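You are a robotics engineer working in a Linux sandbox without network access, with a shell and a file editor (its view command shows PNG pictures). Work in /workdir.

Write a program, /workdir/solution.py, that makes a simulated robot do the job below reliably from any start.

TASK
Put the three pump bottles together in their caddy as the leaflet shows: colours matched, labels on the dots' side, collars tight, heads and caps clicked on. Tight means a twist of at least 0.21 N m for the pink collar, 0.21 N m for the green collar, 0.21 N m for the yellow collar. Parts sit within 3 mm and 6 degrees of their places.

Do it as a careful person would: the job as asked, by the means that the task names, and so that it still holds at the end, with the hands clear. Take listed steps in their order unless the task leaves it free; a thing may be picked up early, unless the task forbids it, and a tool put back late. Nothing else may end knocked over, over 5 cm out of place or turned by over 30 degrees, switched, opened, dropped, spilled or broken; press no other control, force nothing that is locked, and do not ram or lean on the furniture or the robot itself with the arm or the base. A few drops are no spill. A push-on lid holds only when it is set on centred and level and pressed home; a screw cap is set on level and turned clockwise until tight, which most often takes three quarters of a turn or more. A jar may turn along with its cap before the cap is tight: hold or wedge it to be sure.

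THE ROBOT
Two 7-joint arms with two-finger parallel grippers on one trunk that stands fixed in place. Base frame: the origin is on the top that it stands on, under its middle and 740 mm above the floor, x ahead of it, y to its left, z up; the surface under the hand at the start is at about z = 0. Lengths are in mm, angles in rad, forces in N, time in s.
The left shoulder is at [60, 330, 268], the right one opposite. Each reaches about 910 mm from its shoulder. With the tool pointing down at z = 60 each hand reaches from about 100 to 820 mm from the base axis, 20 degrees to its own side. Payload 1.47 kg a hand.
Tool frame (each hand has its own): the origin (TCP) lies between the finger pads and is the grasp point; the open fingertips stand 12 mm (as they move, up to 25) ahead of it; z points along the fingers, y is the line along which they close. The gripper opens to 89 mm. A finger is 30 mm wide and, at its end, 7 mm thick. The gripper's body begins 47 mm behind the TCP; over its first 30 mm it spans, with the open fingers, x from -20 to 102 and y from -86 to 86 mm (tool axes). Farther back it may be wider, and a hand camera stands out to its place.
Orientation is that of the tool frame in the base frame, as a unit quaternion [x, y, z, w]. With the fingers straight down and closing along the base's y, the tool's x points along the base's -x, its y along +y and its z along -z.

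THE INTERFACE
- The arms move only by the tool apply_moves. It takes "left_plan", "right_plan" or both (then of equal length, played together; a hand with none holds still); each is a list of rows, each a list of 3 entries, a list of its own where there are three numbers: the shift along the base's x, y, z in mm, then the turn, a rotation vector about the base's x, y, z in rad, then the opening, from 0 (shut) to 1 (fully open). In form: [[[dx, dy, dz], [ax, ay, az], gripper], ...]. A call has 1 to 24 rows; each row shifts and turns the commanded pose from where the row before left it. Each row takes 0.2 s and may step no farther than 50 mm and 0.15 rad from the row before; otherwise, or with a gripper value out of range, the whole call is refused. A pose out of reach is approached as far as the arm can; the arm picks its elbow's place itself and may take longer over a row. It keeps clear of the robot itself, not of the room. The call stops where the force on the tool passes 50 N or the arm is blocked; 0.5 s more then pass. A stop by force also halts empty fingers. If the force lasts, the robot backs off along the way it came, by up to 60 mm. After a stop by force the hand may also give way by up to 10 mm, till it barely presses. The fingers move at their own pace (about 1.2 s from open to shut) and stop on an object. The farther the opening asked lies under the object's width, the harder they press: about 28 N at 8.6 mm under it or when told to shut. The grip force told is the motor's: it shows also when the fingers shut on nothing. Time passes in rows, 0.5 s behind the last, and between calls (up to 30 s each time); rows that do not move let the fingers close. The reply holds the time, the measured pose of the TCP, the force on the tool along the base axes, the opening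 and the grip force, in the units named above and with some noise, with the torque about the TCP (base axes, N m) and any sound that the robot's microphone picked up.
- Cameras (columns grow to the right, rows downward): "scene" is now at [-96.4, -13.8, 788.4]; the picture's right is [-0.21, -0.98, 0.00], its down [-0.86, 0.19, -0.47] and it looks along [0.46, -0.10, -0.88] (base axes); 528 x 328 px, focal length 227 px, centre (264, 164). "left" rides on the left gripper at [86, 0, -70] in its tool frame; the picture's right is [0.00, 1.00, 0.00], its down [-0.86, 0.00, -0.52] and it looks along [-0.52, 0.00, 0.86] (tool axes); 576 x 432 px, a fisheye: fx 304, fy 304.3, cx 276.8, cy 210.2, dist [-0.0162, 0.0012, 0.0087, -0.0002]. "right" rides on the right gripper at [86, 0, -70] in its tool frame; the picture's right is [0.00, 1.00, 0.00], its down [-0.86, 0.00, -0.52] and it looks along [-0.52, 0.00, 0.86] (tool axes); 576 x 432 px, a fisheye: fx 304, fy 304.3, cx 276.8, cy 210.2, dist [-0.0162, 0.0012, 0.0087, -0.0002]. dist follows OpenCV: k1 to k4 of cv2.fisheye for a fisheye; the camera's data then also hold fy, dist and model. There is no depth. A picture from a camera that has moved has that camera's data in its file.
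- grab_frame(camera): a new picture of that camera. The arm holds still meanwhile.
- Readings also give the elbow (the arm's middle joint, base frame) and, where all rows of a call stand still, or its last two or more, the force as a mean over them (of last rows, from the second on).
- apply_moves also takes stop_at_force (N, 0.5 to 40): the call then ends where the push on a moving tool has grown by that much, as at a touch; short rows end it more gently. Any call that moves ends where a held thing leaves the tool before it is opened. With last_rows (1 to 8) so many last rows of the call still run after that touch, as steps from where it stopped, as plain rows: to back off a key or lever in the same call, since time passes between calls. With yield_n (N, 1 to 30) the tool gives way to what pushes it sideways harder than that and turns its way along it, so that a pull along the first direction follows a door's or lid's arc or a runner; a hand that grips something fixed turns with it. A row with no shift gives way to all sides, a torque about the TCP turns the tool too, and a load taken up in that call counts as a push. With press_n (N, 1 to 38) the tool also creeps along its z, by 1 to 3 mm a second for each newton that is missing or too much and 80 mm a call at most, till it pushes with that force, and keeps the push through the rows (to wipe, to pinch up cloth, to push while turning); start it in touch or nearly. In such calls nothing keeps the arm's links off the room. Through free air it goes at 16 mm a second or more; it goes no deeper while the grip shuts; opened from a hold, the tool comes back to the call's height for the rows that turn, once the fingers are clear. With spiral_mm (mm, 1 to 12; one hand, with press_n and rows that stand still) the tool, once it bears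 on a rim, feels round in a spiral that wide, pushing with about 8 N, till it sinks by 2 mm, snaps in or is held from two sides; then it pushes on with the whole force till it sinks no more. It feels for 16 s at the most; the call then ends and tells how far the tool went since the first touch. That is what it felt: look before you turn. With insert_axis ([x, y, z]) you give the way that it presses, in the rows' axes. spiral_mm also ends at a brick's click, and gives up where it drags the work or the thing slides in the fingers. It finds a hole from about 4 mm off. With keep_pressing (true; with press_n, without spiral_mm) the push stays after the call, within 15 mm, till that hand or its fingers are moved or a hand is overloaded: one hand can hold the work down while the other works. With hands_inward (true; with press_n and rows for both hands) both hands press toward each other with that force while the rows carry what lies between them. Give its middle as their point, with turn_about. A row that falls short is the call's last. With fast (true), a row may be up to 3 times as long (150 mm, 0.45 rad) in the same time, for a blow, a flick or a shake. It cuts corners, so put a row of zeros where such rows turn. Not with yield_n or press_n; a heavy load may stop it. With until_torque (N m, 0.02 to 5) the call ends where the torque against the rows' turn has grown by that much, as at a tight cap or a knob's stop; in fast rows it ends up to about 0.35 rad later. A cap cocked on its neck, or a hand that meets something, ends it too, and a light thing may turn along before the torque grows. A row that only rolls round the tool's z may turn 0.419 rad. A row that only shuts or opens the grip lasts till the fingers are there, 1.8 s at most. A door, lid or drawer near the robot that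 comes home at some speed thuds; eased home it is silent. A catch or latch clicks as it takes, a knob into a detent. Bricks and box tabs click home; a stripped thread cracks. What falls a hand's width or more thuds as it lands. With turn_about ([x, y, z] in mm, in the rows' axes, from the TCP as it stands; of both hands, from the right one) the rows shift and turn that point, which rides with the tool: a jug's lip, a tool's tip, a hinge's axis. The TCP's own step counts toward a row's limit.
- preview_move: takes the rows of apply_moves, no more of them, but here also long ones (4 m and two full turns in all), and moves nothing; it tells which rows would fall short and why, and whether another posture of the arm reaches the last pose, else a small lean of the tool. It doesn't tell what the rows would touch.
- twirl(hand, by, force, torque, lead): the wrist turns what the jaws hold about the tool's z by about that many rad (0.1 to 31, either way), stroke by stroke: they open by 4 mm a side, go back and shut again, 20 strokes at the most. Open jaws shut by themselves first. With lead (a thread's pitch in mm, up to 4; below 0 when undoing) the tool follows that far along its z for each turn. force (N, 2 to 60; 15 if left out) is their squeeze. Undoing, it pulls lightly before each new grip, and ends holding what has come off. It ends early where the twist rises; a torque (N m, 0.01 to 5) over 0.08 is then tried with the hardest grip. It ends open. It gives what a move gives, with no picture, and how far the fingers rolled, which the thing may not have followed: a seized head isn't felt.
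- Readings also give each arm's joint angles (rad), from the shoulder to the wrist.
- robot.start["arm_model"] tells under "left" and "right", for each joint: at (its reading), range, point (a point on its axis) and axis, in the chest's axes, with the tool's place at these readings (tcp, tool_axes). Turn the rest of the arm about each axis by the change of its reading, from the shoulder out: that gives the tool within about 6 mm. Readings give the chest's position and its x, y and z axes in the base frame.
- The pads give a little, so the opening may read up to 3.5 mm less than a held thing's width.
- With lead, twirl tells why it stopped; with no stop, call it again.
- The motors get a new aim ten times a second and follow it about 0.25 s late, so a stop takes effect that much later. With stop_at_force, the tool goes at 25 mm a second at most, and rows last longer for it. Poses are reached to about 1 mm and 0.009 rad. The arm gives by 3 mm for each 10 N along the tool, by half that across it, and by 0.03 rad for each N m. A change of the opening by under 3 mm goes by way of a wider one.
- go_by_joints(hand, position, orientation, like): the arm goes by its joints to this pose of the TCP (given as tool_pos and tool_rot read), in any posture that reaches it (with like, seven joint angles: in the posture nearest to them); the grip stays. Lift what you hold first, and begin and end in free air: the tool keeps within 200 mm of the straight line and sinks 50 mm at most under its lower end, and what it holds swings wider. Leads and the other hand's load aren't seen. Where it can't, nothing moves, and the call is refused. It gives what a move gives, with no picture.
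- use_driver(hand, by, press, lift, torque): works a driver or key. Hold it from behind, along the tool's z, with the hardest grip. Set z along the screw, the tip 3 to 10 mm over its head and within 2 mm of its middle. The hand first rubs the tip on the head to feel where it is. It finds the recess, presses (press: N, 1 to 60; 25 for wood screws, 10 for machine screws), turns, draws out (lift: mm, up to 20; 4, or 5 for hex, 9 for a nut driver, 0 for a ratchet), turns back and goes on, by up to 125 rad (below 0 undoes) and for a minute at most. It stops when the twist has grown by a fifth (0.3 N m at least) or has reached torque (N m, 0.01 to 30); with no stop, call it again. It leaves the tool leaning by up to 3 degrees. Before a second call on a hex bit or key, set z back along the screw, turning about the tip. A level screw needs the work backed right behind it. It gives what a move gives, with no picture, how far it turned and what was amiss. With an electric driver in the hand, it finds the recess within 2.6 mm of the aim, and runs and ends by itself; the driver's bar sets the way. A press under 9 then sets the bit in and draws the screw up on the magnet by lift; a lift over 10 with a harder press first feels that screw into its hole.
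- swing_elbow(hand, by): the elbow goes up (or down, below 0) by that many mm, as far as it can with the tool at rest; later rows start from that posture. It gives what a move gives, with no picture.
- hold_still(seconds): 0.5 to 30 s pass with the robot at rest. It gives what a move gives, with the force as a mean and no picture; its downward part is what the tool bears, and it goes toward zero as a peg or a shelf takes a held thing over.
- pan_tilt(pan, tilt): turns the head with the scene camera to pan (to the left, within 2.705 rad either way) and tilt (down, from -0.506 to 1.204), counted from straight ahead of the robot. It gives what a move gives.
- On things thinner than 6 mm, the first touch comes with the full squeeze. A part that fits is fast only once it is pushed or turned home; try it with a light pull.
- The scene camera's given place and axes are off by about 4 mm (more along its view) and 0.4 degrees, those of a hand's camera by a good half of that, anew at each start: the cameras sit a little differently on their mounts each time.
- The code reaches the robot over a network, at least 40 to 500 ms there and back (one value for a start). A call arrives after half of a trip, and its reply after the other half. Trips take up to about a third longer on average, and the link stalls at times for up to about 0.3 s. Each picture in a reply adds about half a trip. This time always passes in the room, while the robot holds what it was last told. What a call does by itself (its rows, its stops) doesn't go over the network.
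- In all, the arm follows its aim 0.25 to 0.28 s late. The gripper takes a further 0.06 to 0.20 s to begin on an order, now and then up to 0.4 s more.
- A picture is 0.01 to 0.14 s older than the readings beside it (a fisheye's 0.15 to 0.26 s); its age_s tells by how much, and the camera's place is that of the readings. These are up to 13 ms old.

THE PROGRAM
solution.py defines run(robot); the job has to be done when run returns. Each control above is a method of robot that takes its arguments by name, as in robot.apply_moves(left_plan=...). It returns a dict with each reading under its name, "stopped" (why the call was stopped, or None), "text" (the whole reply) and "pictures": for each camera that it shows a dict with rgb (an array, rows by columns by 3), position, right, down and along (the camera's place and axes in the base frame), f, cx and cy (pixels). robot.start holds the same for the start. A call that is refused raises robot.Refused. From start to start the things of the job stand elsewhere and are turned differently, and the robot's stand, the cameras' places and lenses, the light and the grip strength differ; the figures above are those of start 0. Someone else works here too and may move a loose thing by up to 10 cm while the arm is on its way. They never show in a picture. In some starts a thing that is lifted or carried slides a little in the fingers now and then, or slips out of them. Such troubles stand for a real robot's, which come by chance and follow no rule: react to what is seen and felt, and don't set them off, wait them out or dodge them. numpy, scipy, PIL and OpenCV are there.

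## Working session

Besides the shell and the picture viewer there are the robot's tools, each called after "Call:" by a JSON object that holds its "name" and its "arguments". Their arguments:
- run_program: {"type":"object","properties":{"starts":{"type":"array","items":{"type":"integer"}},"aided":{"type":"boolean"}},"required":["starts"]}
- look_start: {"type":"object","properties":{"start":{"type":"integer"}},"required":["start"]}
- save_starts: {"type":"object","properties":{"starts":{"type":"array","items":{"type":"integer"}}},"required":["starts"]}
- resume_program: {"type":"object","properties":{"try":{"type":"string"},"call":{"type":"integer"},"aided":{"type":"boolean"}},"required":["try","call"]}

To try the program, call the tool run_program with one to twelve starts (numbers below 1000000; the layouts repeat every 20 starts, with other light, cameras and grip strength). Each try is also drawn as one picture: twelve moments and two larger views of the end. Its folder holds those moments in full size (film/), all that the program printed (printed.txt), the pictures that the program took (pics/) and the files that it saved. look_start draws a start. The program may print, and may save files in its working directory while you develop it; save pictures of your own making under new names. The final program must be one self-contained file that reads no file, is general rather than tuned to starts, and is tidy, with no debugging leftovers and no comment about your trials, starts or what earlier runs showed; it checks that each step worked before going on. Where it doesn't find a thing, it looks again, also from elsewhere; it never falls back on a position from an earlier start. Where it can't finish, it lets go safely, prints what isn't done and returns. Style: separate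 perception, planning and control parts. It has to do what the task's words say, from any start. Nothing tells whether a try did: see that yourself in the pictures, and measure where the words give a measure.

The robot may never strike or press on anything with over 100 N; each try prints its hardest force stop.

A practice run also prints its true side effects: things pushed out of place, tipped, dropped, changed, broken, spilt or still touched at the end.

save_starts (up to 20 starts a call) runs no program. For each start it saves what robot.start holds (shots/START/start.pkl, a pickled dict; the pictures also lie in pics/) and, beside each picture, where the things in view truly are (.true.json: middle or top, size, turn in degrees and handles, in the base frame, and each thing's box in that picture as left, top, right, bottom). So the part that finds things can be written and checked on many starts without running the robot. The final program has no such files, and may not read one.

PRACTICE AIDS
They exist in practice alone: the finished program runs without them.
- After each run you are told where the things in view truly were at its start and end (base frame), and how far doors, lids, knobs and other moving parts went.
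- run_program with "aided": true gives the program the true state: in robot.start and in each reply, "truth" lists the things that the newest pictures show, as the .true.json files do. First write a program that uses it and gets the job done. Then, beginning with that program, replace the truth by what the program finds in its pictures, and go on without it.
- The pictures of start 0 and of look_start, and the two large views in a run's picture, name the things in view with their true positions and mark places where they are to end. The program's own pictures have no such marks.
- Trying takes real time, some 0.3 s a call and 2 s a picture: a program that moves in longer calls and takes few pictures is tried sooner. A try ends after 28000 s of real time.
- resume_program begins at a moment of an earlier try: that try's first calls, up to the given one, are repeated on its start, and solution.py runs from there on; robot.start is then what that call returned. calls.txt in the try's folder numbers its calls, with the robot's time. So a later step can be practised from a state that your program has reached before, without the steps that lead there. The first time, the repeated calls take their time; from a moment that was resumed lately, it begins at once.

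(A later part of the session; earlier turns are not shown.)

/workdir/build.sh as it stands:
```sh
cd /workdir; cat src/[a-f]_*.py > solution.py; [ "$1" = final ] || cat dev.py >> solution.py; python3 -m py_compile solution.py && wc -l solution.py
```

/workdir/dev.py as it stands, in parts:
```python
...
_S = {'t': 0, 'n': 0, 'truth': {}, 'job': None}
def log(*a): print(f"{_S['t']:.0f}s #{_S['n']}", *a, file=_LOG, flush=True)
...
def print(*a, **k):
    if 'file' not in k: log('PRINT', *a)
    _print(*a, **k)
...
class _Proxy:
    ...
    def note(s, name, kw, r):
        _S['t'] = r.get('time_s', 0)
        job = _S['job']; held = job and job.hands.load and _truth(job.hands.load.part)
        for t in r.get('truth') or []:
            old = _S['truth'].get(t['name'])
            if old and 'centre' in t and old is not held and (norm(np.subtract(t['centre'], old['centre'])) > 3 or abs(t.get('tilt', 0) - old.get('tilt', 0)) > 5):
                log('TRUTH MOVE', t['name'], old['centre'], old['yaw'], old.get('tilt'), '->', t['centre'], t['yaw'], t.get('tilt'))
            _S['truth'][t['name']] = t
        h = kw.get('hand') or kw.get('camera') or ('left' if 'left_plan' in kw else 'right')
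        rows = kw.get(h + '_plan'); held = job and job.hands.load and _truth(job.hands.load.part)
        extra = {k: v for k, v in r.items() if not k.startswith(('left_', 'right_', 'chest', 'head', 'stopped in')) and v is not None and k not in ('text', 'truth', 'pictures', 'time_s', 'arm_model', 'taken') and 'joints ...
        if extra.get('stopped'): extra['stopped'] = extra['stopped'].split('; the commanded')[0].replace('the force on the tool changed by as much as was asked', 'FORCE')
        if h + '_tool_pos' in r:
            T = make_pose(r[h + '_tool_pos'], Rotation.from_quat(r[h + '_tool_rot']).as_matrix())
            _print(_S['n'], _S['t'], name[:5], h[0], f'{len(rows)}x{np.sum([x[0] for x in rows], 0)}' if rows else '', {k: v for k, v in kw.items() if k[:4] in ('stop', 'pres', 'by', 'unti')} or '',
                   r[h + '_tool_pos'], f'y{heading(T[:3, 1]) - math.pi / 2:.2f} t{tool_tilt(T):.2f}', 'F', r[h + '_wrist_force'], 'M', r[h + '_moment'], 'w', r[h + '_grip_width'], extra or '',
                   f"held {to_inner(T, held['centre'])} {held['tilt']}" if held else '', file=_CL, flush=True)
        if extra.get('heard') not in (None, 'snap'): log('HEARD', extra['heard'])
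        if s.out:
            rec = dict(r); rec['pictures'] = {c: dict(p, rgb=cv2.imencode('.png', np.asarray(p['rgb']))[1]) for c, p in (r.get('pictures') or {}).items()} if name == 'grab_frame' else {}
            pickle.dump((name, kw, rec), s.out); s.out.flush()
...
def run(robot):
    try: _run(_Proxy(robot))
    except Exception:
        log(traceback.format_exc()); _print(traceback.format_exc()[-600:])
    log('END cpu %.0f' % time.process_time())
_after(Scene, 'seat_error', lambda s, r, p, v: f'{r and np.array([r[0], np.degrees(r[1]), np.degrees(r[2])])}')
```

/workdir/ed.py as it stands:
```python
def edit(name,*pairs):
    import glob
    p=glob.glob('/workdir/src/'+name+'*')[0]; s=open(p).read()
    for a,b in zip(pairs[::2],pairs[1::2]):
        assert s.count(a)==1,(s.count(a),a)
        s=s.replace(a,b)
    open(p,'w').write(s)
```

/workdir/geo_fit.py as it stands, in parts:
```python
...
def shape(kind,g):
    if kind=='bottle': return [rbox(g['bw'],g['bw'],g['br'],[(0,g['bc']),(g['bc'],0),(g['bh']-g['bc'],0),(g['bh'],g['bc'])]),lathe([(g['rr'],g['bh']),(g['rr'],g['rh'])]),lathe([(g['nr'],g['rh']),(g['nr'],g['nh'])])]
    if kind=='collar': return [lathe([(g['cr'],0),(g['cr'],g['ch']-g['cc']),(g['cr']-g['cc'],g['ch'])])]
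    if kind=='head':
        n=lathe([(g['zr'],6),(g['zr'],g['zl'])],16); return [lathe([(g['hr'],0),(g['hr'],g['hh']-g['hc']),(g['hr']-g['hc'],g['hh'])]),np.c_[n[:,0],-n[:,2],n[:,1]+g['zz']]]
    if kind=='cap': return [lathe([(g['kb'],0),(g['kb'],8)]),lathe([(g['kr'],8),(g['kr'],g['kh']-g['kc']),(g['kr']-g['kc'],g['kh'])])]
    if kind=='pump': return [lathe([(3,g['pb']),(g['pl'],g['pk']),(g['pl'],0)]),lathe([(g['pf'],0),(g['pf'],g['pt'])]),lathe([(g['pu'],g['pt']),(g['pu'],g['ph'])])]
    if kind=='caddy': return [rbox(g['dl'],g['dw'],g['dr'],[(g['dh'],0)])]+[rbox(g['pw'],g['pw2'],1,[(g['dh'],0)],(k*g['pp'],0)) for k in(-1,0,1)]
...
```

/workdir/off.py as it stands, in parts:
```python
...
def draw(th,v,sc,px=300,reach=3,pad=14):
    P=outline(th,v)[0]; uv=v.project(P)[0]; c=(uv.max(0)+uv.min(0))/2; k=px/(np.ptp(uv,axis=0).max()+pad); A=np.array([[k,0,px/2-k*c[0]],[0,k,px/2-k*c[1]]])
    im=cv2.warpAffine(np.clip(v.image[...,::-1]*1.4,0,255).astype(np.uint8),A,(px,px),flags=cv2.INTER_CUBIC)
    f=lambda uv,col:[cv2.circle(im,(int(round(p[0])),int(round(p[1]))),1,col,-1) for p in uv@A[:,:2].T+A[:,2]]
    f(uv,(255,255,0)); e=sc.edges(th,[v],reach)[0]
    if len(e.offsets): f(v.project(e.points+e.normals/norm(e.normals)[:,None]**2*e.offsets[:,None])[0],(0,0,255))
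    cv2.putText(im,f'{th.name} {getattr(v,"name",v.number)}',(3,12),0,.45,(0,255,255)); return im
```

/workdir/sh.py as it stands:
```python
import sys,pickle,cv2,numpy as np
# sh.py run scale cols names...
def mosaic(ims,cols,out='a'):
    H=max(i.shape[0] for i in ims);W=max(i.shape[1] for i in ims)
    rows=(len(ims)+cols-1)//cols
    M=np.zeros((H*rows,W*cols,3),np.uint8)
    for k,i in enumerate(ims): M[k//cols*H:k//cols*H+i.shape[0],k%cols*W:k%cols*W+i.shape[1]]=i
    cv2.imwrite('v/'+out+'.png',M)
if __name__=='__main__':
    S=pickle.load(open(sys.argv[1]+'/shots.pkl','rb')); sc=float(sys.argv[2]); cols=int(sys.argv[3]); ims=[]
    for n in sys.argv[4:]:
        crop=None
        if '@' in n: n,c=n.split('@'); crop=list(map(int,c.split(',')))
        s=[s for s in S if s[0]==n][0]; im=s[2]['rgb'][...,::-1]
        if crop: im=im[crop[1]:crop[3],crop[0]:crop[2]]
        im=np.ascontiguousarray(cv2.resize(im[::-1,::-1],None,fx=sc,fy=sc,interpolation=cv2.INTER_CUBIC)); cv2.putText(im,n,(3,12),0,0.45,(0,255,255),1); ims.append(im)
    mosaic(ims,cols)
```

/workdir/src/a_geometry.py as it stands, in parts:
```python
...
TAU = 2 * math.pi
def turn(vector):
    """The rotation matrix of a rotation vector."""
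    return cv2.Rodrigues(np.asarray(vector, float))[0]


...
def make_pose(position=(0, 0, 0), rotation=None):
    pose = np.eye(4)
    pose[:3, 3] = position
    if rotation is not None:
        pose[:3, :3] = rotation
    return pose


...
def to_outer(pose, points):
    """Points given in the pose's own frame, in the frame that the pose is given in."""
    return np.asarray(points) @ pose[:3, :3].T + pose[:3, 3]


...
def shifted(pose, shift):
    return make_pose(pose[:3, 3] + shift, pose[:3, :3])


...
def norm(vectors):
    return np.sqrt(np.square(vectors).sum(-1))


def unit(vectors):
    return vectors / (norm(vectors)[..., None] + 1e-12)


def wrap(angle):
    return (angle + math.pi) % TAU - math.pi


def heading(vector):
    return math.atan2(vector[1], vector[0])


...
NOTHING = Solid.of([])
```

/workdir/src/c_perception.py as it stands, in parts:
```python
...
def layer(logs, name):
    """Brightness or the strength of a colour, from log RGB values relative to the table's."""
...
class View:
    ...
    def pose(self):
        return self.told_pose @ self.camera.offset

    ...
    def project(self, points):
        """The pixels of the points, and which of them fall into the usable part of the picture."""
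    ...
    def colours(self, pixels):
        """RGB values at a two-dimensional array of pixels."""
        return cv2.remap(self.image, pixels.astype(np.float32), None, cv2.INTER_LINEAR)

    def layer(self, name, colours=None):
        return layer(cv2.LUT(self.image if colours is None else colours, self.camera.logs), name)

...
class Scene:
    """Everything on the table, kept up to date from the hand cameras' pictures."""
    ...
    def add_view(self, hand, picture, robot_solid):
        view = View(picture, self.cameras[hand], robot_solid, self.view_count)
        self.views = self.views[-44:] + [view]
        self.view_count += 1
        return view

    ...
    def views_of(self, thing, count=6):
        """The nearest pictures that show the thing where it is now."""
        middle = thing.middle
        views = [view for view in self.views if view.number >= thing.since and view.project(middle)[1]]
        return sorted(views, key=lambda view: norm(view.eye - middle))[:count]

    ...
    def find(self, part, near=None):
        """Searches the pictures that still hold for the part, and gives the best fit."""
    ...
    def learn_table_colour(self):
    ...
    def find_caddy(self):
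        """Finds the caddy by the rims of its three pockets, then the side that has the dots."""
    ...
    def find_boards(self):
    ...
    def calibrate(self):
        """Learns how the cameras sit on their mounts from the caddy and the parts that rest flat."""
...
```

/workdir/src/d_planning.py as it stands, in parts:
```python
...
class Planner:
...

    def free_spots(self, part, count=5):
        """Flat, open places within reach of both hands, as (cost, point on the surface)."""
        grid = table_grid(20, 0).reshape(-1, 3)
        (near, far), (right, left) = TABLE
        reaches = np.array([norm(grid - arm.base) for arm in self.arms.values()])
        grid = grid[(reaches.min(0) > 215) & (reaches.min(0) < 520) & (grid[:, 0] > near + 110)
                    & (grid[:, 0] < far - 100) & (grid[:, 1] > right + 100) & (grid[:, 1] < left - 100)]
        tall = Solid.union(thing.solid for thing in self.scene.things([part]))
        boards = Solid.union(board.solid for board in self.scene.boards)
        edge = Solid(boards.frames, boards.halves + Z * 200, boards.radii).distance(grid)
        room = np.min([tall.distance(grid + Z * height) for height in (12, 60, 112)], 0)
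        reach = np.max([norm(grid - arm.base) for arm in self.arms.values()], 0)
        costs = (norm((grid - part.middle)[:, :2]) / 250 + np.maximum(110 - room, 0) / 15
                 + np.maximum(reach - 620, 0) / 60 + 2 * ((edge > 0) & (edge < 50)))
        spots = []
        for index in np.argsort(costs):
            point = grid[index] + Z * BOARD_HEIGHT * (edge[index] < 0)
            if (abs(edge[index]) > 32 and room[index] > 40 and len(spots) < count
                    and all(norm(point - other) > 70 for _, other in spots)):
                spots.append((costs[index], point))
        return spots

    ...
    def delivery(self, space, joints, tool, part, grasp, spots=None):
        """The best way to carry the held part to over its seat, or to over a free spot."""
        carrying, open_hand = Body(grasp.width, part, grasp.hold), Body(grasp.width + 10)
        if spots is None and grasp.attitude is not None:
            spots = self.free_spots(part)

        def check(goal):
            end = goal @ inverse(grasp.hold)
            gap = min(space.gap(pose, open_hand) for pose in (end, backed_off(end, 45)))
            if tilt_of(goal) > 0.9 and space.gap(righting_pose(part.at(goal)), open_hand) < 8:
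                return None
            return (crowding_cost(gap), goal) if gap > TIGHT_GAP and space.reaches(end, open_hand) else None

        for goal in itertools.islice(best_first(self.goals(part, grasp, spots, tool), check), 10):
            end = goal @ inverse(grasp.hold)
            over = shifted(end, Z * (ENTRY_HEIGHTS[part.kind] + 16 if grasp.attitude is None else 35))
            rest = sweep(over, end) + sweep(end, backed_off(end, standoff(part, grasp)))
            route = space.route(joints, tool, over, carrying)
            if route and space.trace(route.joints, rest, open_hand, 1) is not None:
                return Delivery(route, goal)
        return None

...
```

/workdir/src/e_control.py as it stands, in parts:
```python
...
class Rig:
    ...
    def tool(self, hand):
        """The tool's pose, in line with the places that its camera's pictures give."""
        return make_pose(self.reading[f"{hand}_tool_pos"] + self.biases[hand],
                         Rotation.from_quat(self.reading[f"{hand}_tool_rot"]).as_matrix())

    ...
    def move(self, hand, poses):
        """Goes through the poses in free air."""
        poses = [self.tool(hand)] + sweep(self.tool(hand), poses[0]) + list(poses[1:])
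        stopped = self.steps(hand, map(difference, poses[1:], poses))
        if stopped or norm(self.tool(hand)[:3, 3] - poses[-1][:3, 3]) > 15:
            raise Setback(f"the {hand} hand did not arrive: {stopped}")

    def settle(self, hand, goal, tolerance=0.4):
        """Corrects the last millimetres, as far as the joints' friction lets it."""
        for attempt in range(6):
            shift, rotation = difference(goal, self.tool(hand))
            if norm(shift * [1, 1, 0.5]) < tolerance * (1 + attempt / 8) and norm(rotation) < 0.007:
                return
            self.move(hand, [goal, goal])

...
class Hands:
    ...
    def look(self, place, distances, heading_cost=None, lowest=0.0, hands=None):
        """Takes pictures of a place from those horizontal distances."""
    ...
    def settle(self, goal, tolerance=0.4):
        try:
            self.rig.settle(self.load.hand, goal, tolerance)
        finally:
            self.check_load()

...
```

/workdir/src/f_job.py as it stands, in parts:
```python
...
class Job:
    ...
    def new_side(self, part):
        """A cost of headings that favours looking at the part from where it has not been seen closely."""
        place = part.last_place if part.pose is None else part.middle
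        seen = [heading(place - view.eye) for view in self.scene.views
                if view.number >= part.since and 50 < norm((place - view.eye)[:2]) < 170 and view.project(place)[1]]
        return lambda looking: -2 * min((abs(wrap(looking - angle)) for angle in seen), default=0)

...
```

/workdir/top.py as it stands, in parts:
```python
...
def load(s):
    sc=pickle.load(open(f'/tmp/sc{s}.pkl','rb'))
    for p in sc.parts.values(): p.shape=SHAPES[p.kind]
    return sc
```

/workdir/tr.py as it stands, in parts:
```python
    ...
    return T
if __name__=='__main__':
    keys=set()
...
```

```bash
cd /workdir && python3 - <<'E'
from ed import edit
edit('d_','def free_spots(self, part, count=5):','def free_spots(self, part, place, count=5):',
'norm((grid - part.middle)[:, :2]) / 250','norm((grid - place)[:, :2]) / 250',
'''            spots = self.free_spots(part)

        def check(goal)''','''            spots = self.free_spots(part, tool[:3, 3])

        def check(goal)''',
'''        spots = self.free_spots(part)
        cloud''','''        spots = self.free_spots(part, part.middle)
        cloud''')
s=open('dev.py').read()
s=s.replace("dict(p, rgb=cv2.imencode('.png', np.asarray(p['rgb']))[1])","dict(p, rgb=None)").replace("_S['t'] = r.get('time_s', 0)","_S['t'] = r.get('time_s', _S['t'])").replace("    log('END cpu","    log('END cpu")
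open('dev.py','w').write(s)
E
cat > lab.py <<'E'
from off import *
import json,glob
def picview(sc,run,n):
    f=glob.glob(f'{run}/pics/{n:03d}_*.png')[0]; p=json.load(open(f[:-3]+'json')); p['rgb']=cv2.imread(f)[...,::-1]
    v=sc.add_view('left' if 'left' in f else 'right',p,NOTHING); v.name=n; return v
if __name__=='__main__':
    run='runs/012_start100'; ns=sorted(int(f.split('/')[-1][:3]) for f in glob.glob(run+'/pics/*.png'))[3:]
    sc=Scene()
    for n in ns:
        if n<=119: picview(sc,run,n)
    sc.learn_table_colour(); sc.find_caddy(); sc.calibrate(); sc.find_boards()
    ims=[]
    for c in ('pink','yellow'):
        p=sc.parts['bottle',c]; print(sc.find(p)[:3])
        m=p.shape.marks[0]
        for v in sc.views_of(p,12):
            out=[]
            for k in range(4):
                P=p.pose@make_pose(rotation=turn(Z*k*TAU/4)); pts=to_outer(P,m.points); f=(-P[:3,1]@unit(v.eye-pts[4]))
                if f>.2: out.append((k,round(f,2),v.layer(c,v.colours(v.project(pts)[0][None]))[0].round(2)))
            print(v.name,round(norm(v.eye-p.middle)),*out)
            if len(ims)%6 or not out or True: ims.append(draw(p,v,sc,200))
    mosaic(ims,8)
E
python3 lab.py
```

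```text
(np.float64(0.9985909020132582), np.float64(0.8228561772731394), np.float64(0.2842700793903621))
117 172
110 174
90 175
68 178
103 199 (1, np.float64(0.46), array([0.44, 0.45, 0.47, 0.44, 0.44, 0.45, 0.39, 0.44, 0.44], dtype=float32))
106 200 (1, np.float64(0.42), array([0.43, 0.44, 0.46, 0.41, 0.41, 0.45, 0.4 , 0.43, 0.42], dtype=float32))
113 201 (2, np.float64(0.45), array([0.44, 0.43, 0.43, 0.45, 0.48, 0.45, 0.47, 0.5 , 0.48], dtype=float32))
82 203 (1, np.float64(0.46), array([0.4 , 0.42, 0.44, 0.42, 0.43, 0.43, 0.42, 0.42, 0.42], dtype=float32))
78 288 (1, np.float64(0.75), array([0.47, 0.48, 0.49, 0.45, 0.48, 0.49, 0.46, 0.48, 0.5 ], dtype=float32))
100 288 (1, np.float64(0.74), array([0.49, 0.5 , 0.48, 0.5 , 0.47, 0.51, 0.48, 0.49, 0.47], dtype=float32))
10 367
13 369
(np.float64(0.9420354711003712), np.float64(0.7341740504760618), np.float64(1.1120799708913038))
113 200 (2, np.float64(0.34), array([0.64, 0.64, 0.61, 0.59, 0.62, 0.6 , 0.54, 0.55, 0.53], dtype=float32))
110 228 (1, np.float64(0.62), array([0.62, 0.6 , 0.58, 0.7 , 0.73, 0.7 , 0.7 , 0.67, 0.59], dtype=float32))
106 285 (1, np.float64(0.77), array([0.73, 0.69, 0.66, 0.7 , 0.72, 0.67, 0.77, 0.74, 0.71], dtype=float32))
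103 288 (1, np.float64(0.79), array([0.73, 0.7 , 0.67, 0.75, 0.73, 0.7 , 0.76, 0.76, 0.63], dtype=float32))
82 292 (1, np.float64(0.79), array([0.58, 0.63, 0.62, 0.66, 0.63, 0.59, 0.69, 0.7 , 0.61], dtype=float32))
10 379 (1, np.float64(0.21), array([0.39, 0.37, 0.39, 0.4 , 0.37, 0.41, 0.42, 0.43, 0.44], dtype=float32))
13 388 (1, np.float64(0.28), array([0.49, 0.47, 0.47, 0.45, 0.46, 0.51, 0.49, 0.45, 0.48], dtype=float32))
17 416 (2, np.float64(0.29), array([0.5 , 0.47, 0.47, 0.54, 0.52, 0.52, 0.56, 0.56, 0.54], dtype=float32)) (3, np.float64(0.31), array([0.6 , 0.58, 0.58, 0.56, 0.56, 0.57, 0.55, 0.54, 0.54], dtype=float32))
6 432 (0, np.float64(0.39), array([0.01, 0.  , 0.  , 0.  , 0.01, 0.  , 0.  , 0.  , 0.  ], dtype=float32)) (1, np.float64(0.27), array([0.53, 0.54, 0.59, 0.5 , 0.53, 0.56, 0.49, 0.44, 0.45], dtype=float32))
31 433 (3, np.float64(0.49), array([0.74, 0.8 , 0.76, 0.75, 0.77, 0.71, 0.74, 0.76, 0.73], dtype=float32))
40 457 (1, np.float64(0.57), array([0.67, 0.67, 0.69, 0.63, 0.67, 0.68, 0.61, 0.69, 0.7 ], dtype=float32))
59 495 (1, np.float64(0.65), array([0.68, 0.73, 0.72, 0.64, 0.67, 0.66, 0.74, 0.66, 0.7 ], dtype=float32))
```

View /workdir/v/a.png

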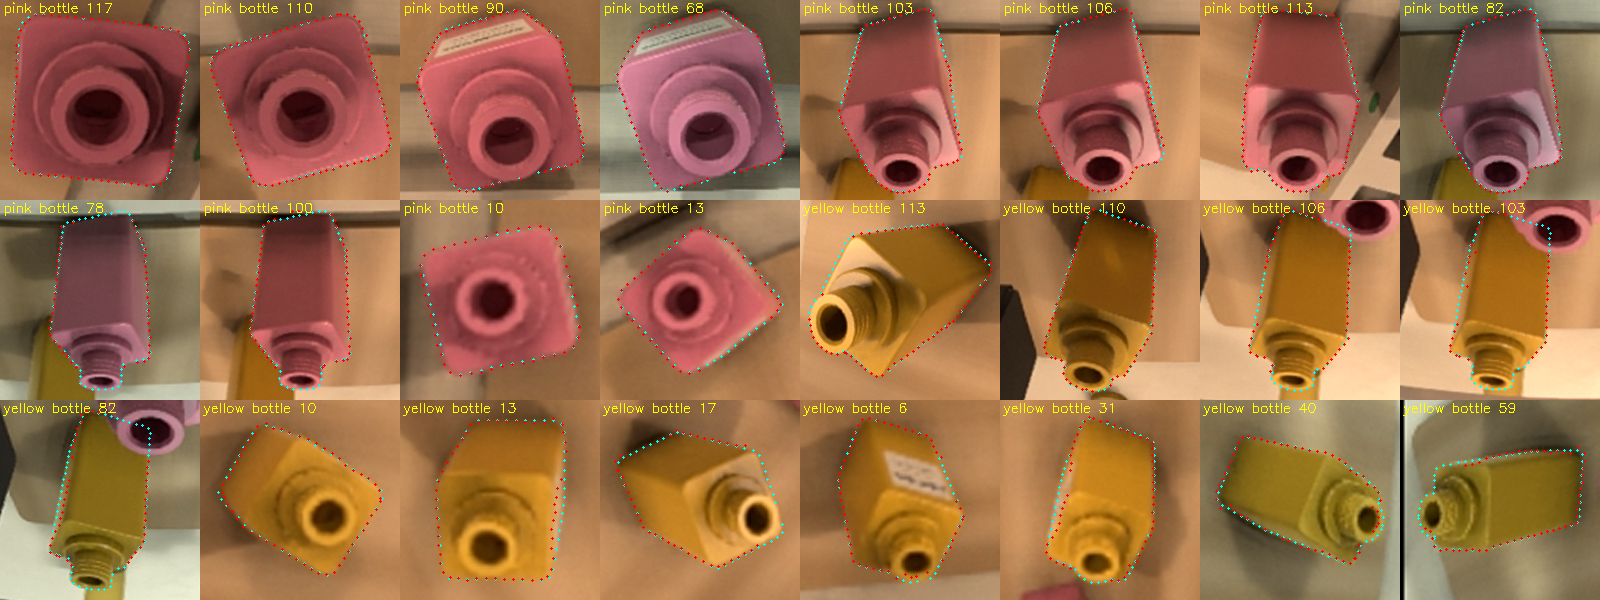

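```bash
cd /workdir && python3 - <<'E'
from ed import edit
edit('c_','self.views_of(thing, 12 if thing.kind == "bottle" else 4)','self.views_of(thing, 30 if thing.kind == "bottle" else 4)',
'''            total, weight = 0.0, 0.1
            for view in views:''','''            total, weight = 0.0, 0.04
            for view in views:''')
edit('f_','''        place = part.last_place if part.pose is None else part.middle
''','''        if part.kind == "bottle" and part.pose is not None and abs(part.pose[2, 1]) < 0.6:
            return towards(heading(part.pose[:3, 1]))
        place = part.last_place if part.pose is None else part.middle
''',
'''        """A cost of headings that favours looking at the part from where it has not been seen closely."""''',
'''        """A cost of headings that favours facing a bottle's label, or else a side not yet seen closely."""''',
'''self.hands.look(place, (105, 25), self.new_side(part) if attempt else None)''',
'''self.hands.look(place, (140, 60) if attempt else (105, 25), self.new_side(part) if attempt else None)''',
'''                facing = heading(scene.caddy.pose[:3, :3] @ side)
                self.hands.look(to_outer(scene.caddy.pose, Z * 42), (140, 20),
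                                lambda looking: 2 * abs(wrap(looking - facing)), hands=[hand])
''','''                facing = towards(heading(scene.caddy.pose[:3, :3] @ side))
                self.hands.look(to_outer(scene.caddy.pose, Z * 42), (140, 20), facing, hands=[hand])
''',
'''            facing = heading(caddy.pose[:3, 1] * -side)
            pose = caddy.pose
            self.hands.look(to_outer(pose, [x, side * 42, 20]), (120,), lambda looking: abs(wrap(looking - facing)))
''','''            self.hands.look(to_outer(caddy.pose, [x, side * 42, 20]), (120,), towards(heading(caddy.pose[:3, 1] * -side)))
''')
edit('d_','''def crowding_cost(gap):''','''def towards(wanted, weight=2.0):
    """A cost of the headings from which a camera may look."""
    return lambda looking: weight * abs(wrap(looking - wanted))


def crowding_cost(gap):''')
edit('e_','''            now = heading(self.rig.tool(hand)[:3, 1]) - math.pi / 2
            cost = heading_cost or (lambda looking: 0.3 * abs(wrap(looking - now)))
''','''            cost = heading_cost or towards(heading(self.rig.tool(hand)[:3, 1]) - math.pi / 2, 0.3)
''',
'and norm(rotation) < 0.007:','and norm(rotation) < 0.012:',
'self.move(hand, [goal, goal])','self.move(hand, [shifted(goal, shift * (-0.25 if attempt else 0))] * 2)',
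'rig.settle(hand, hover, 1.0)','rig.settle(hand, hover, 1.5)','rig.settle(hand, tool, 0.6)','rig.settle(hand, tool, 0.9)',
'"gates inside force step"','"gates inside force play"',
'''# the height under which it has gone in, the force that ends the descent, and the step between tries.''','''# the height under which it has gone in, the force that ends the descent, and its play in the opening.''',
'mating.step * rank','mating.play * rank',
'self.settle(shifted(aim, Z * gate))','self.settle(shifted(aim, Z * gate), mating.play / 2)')
E
sh build.sh
```

```text
2291 solution.py
```

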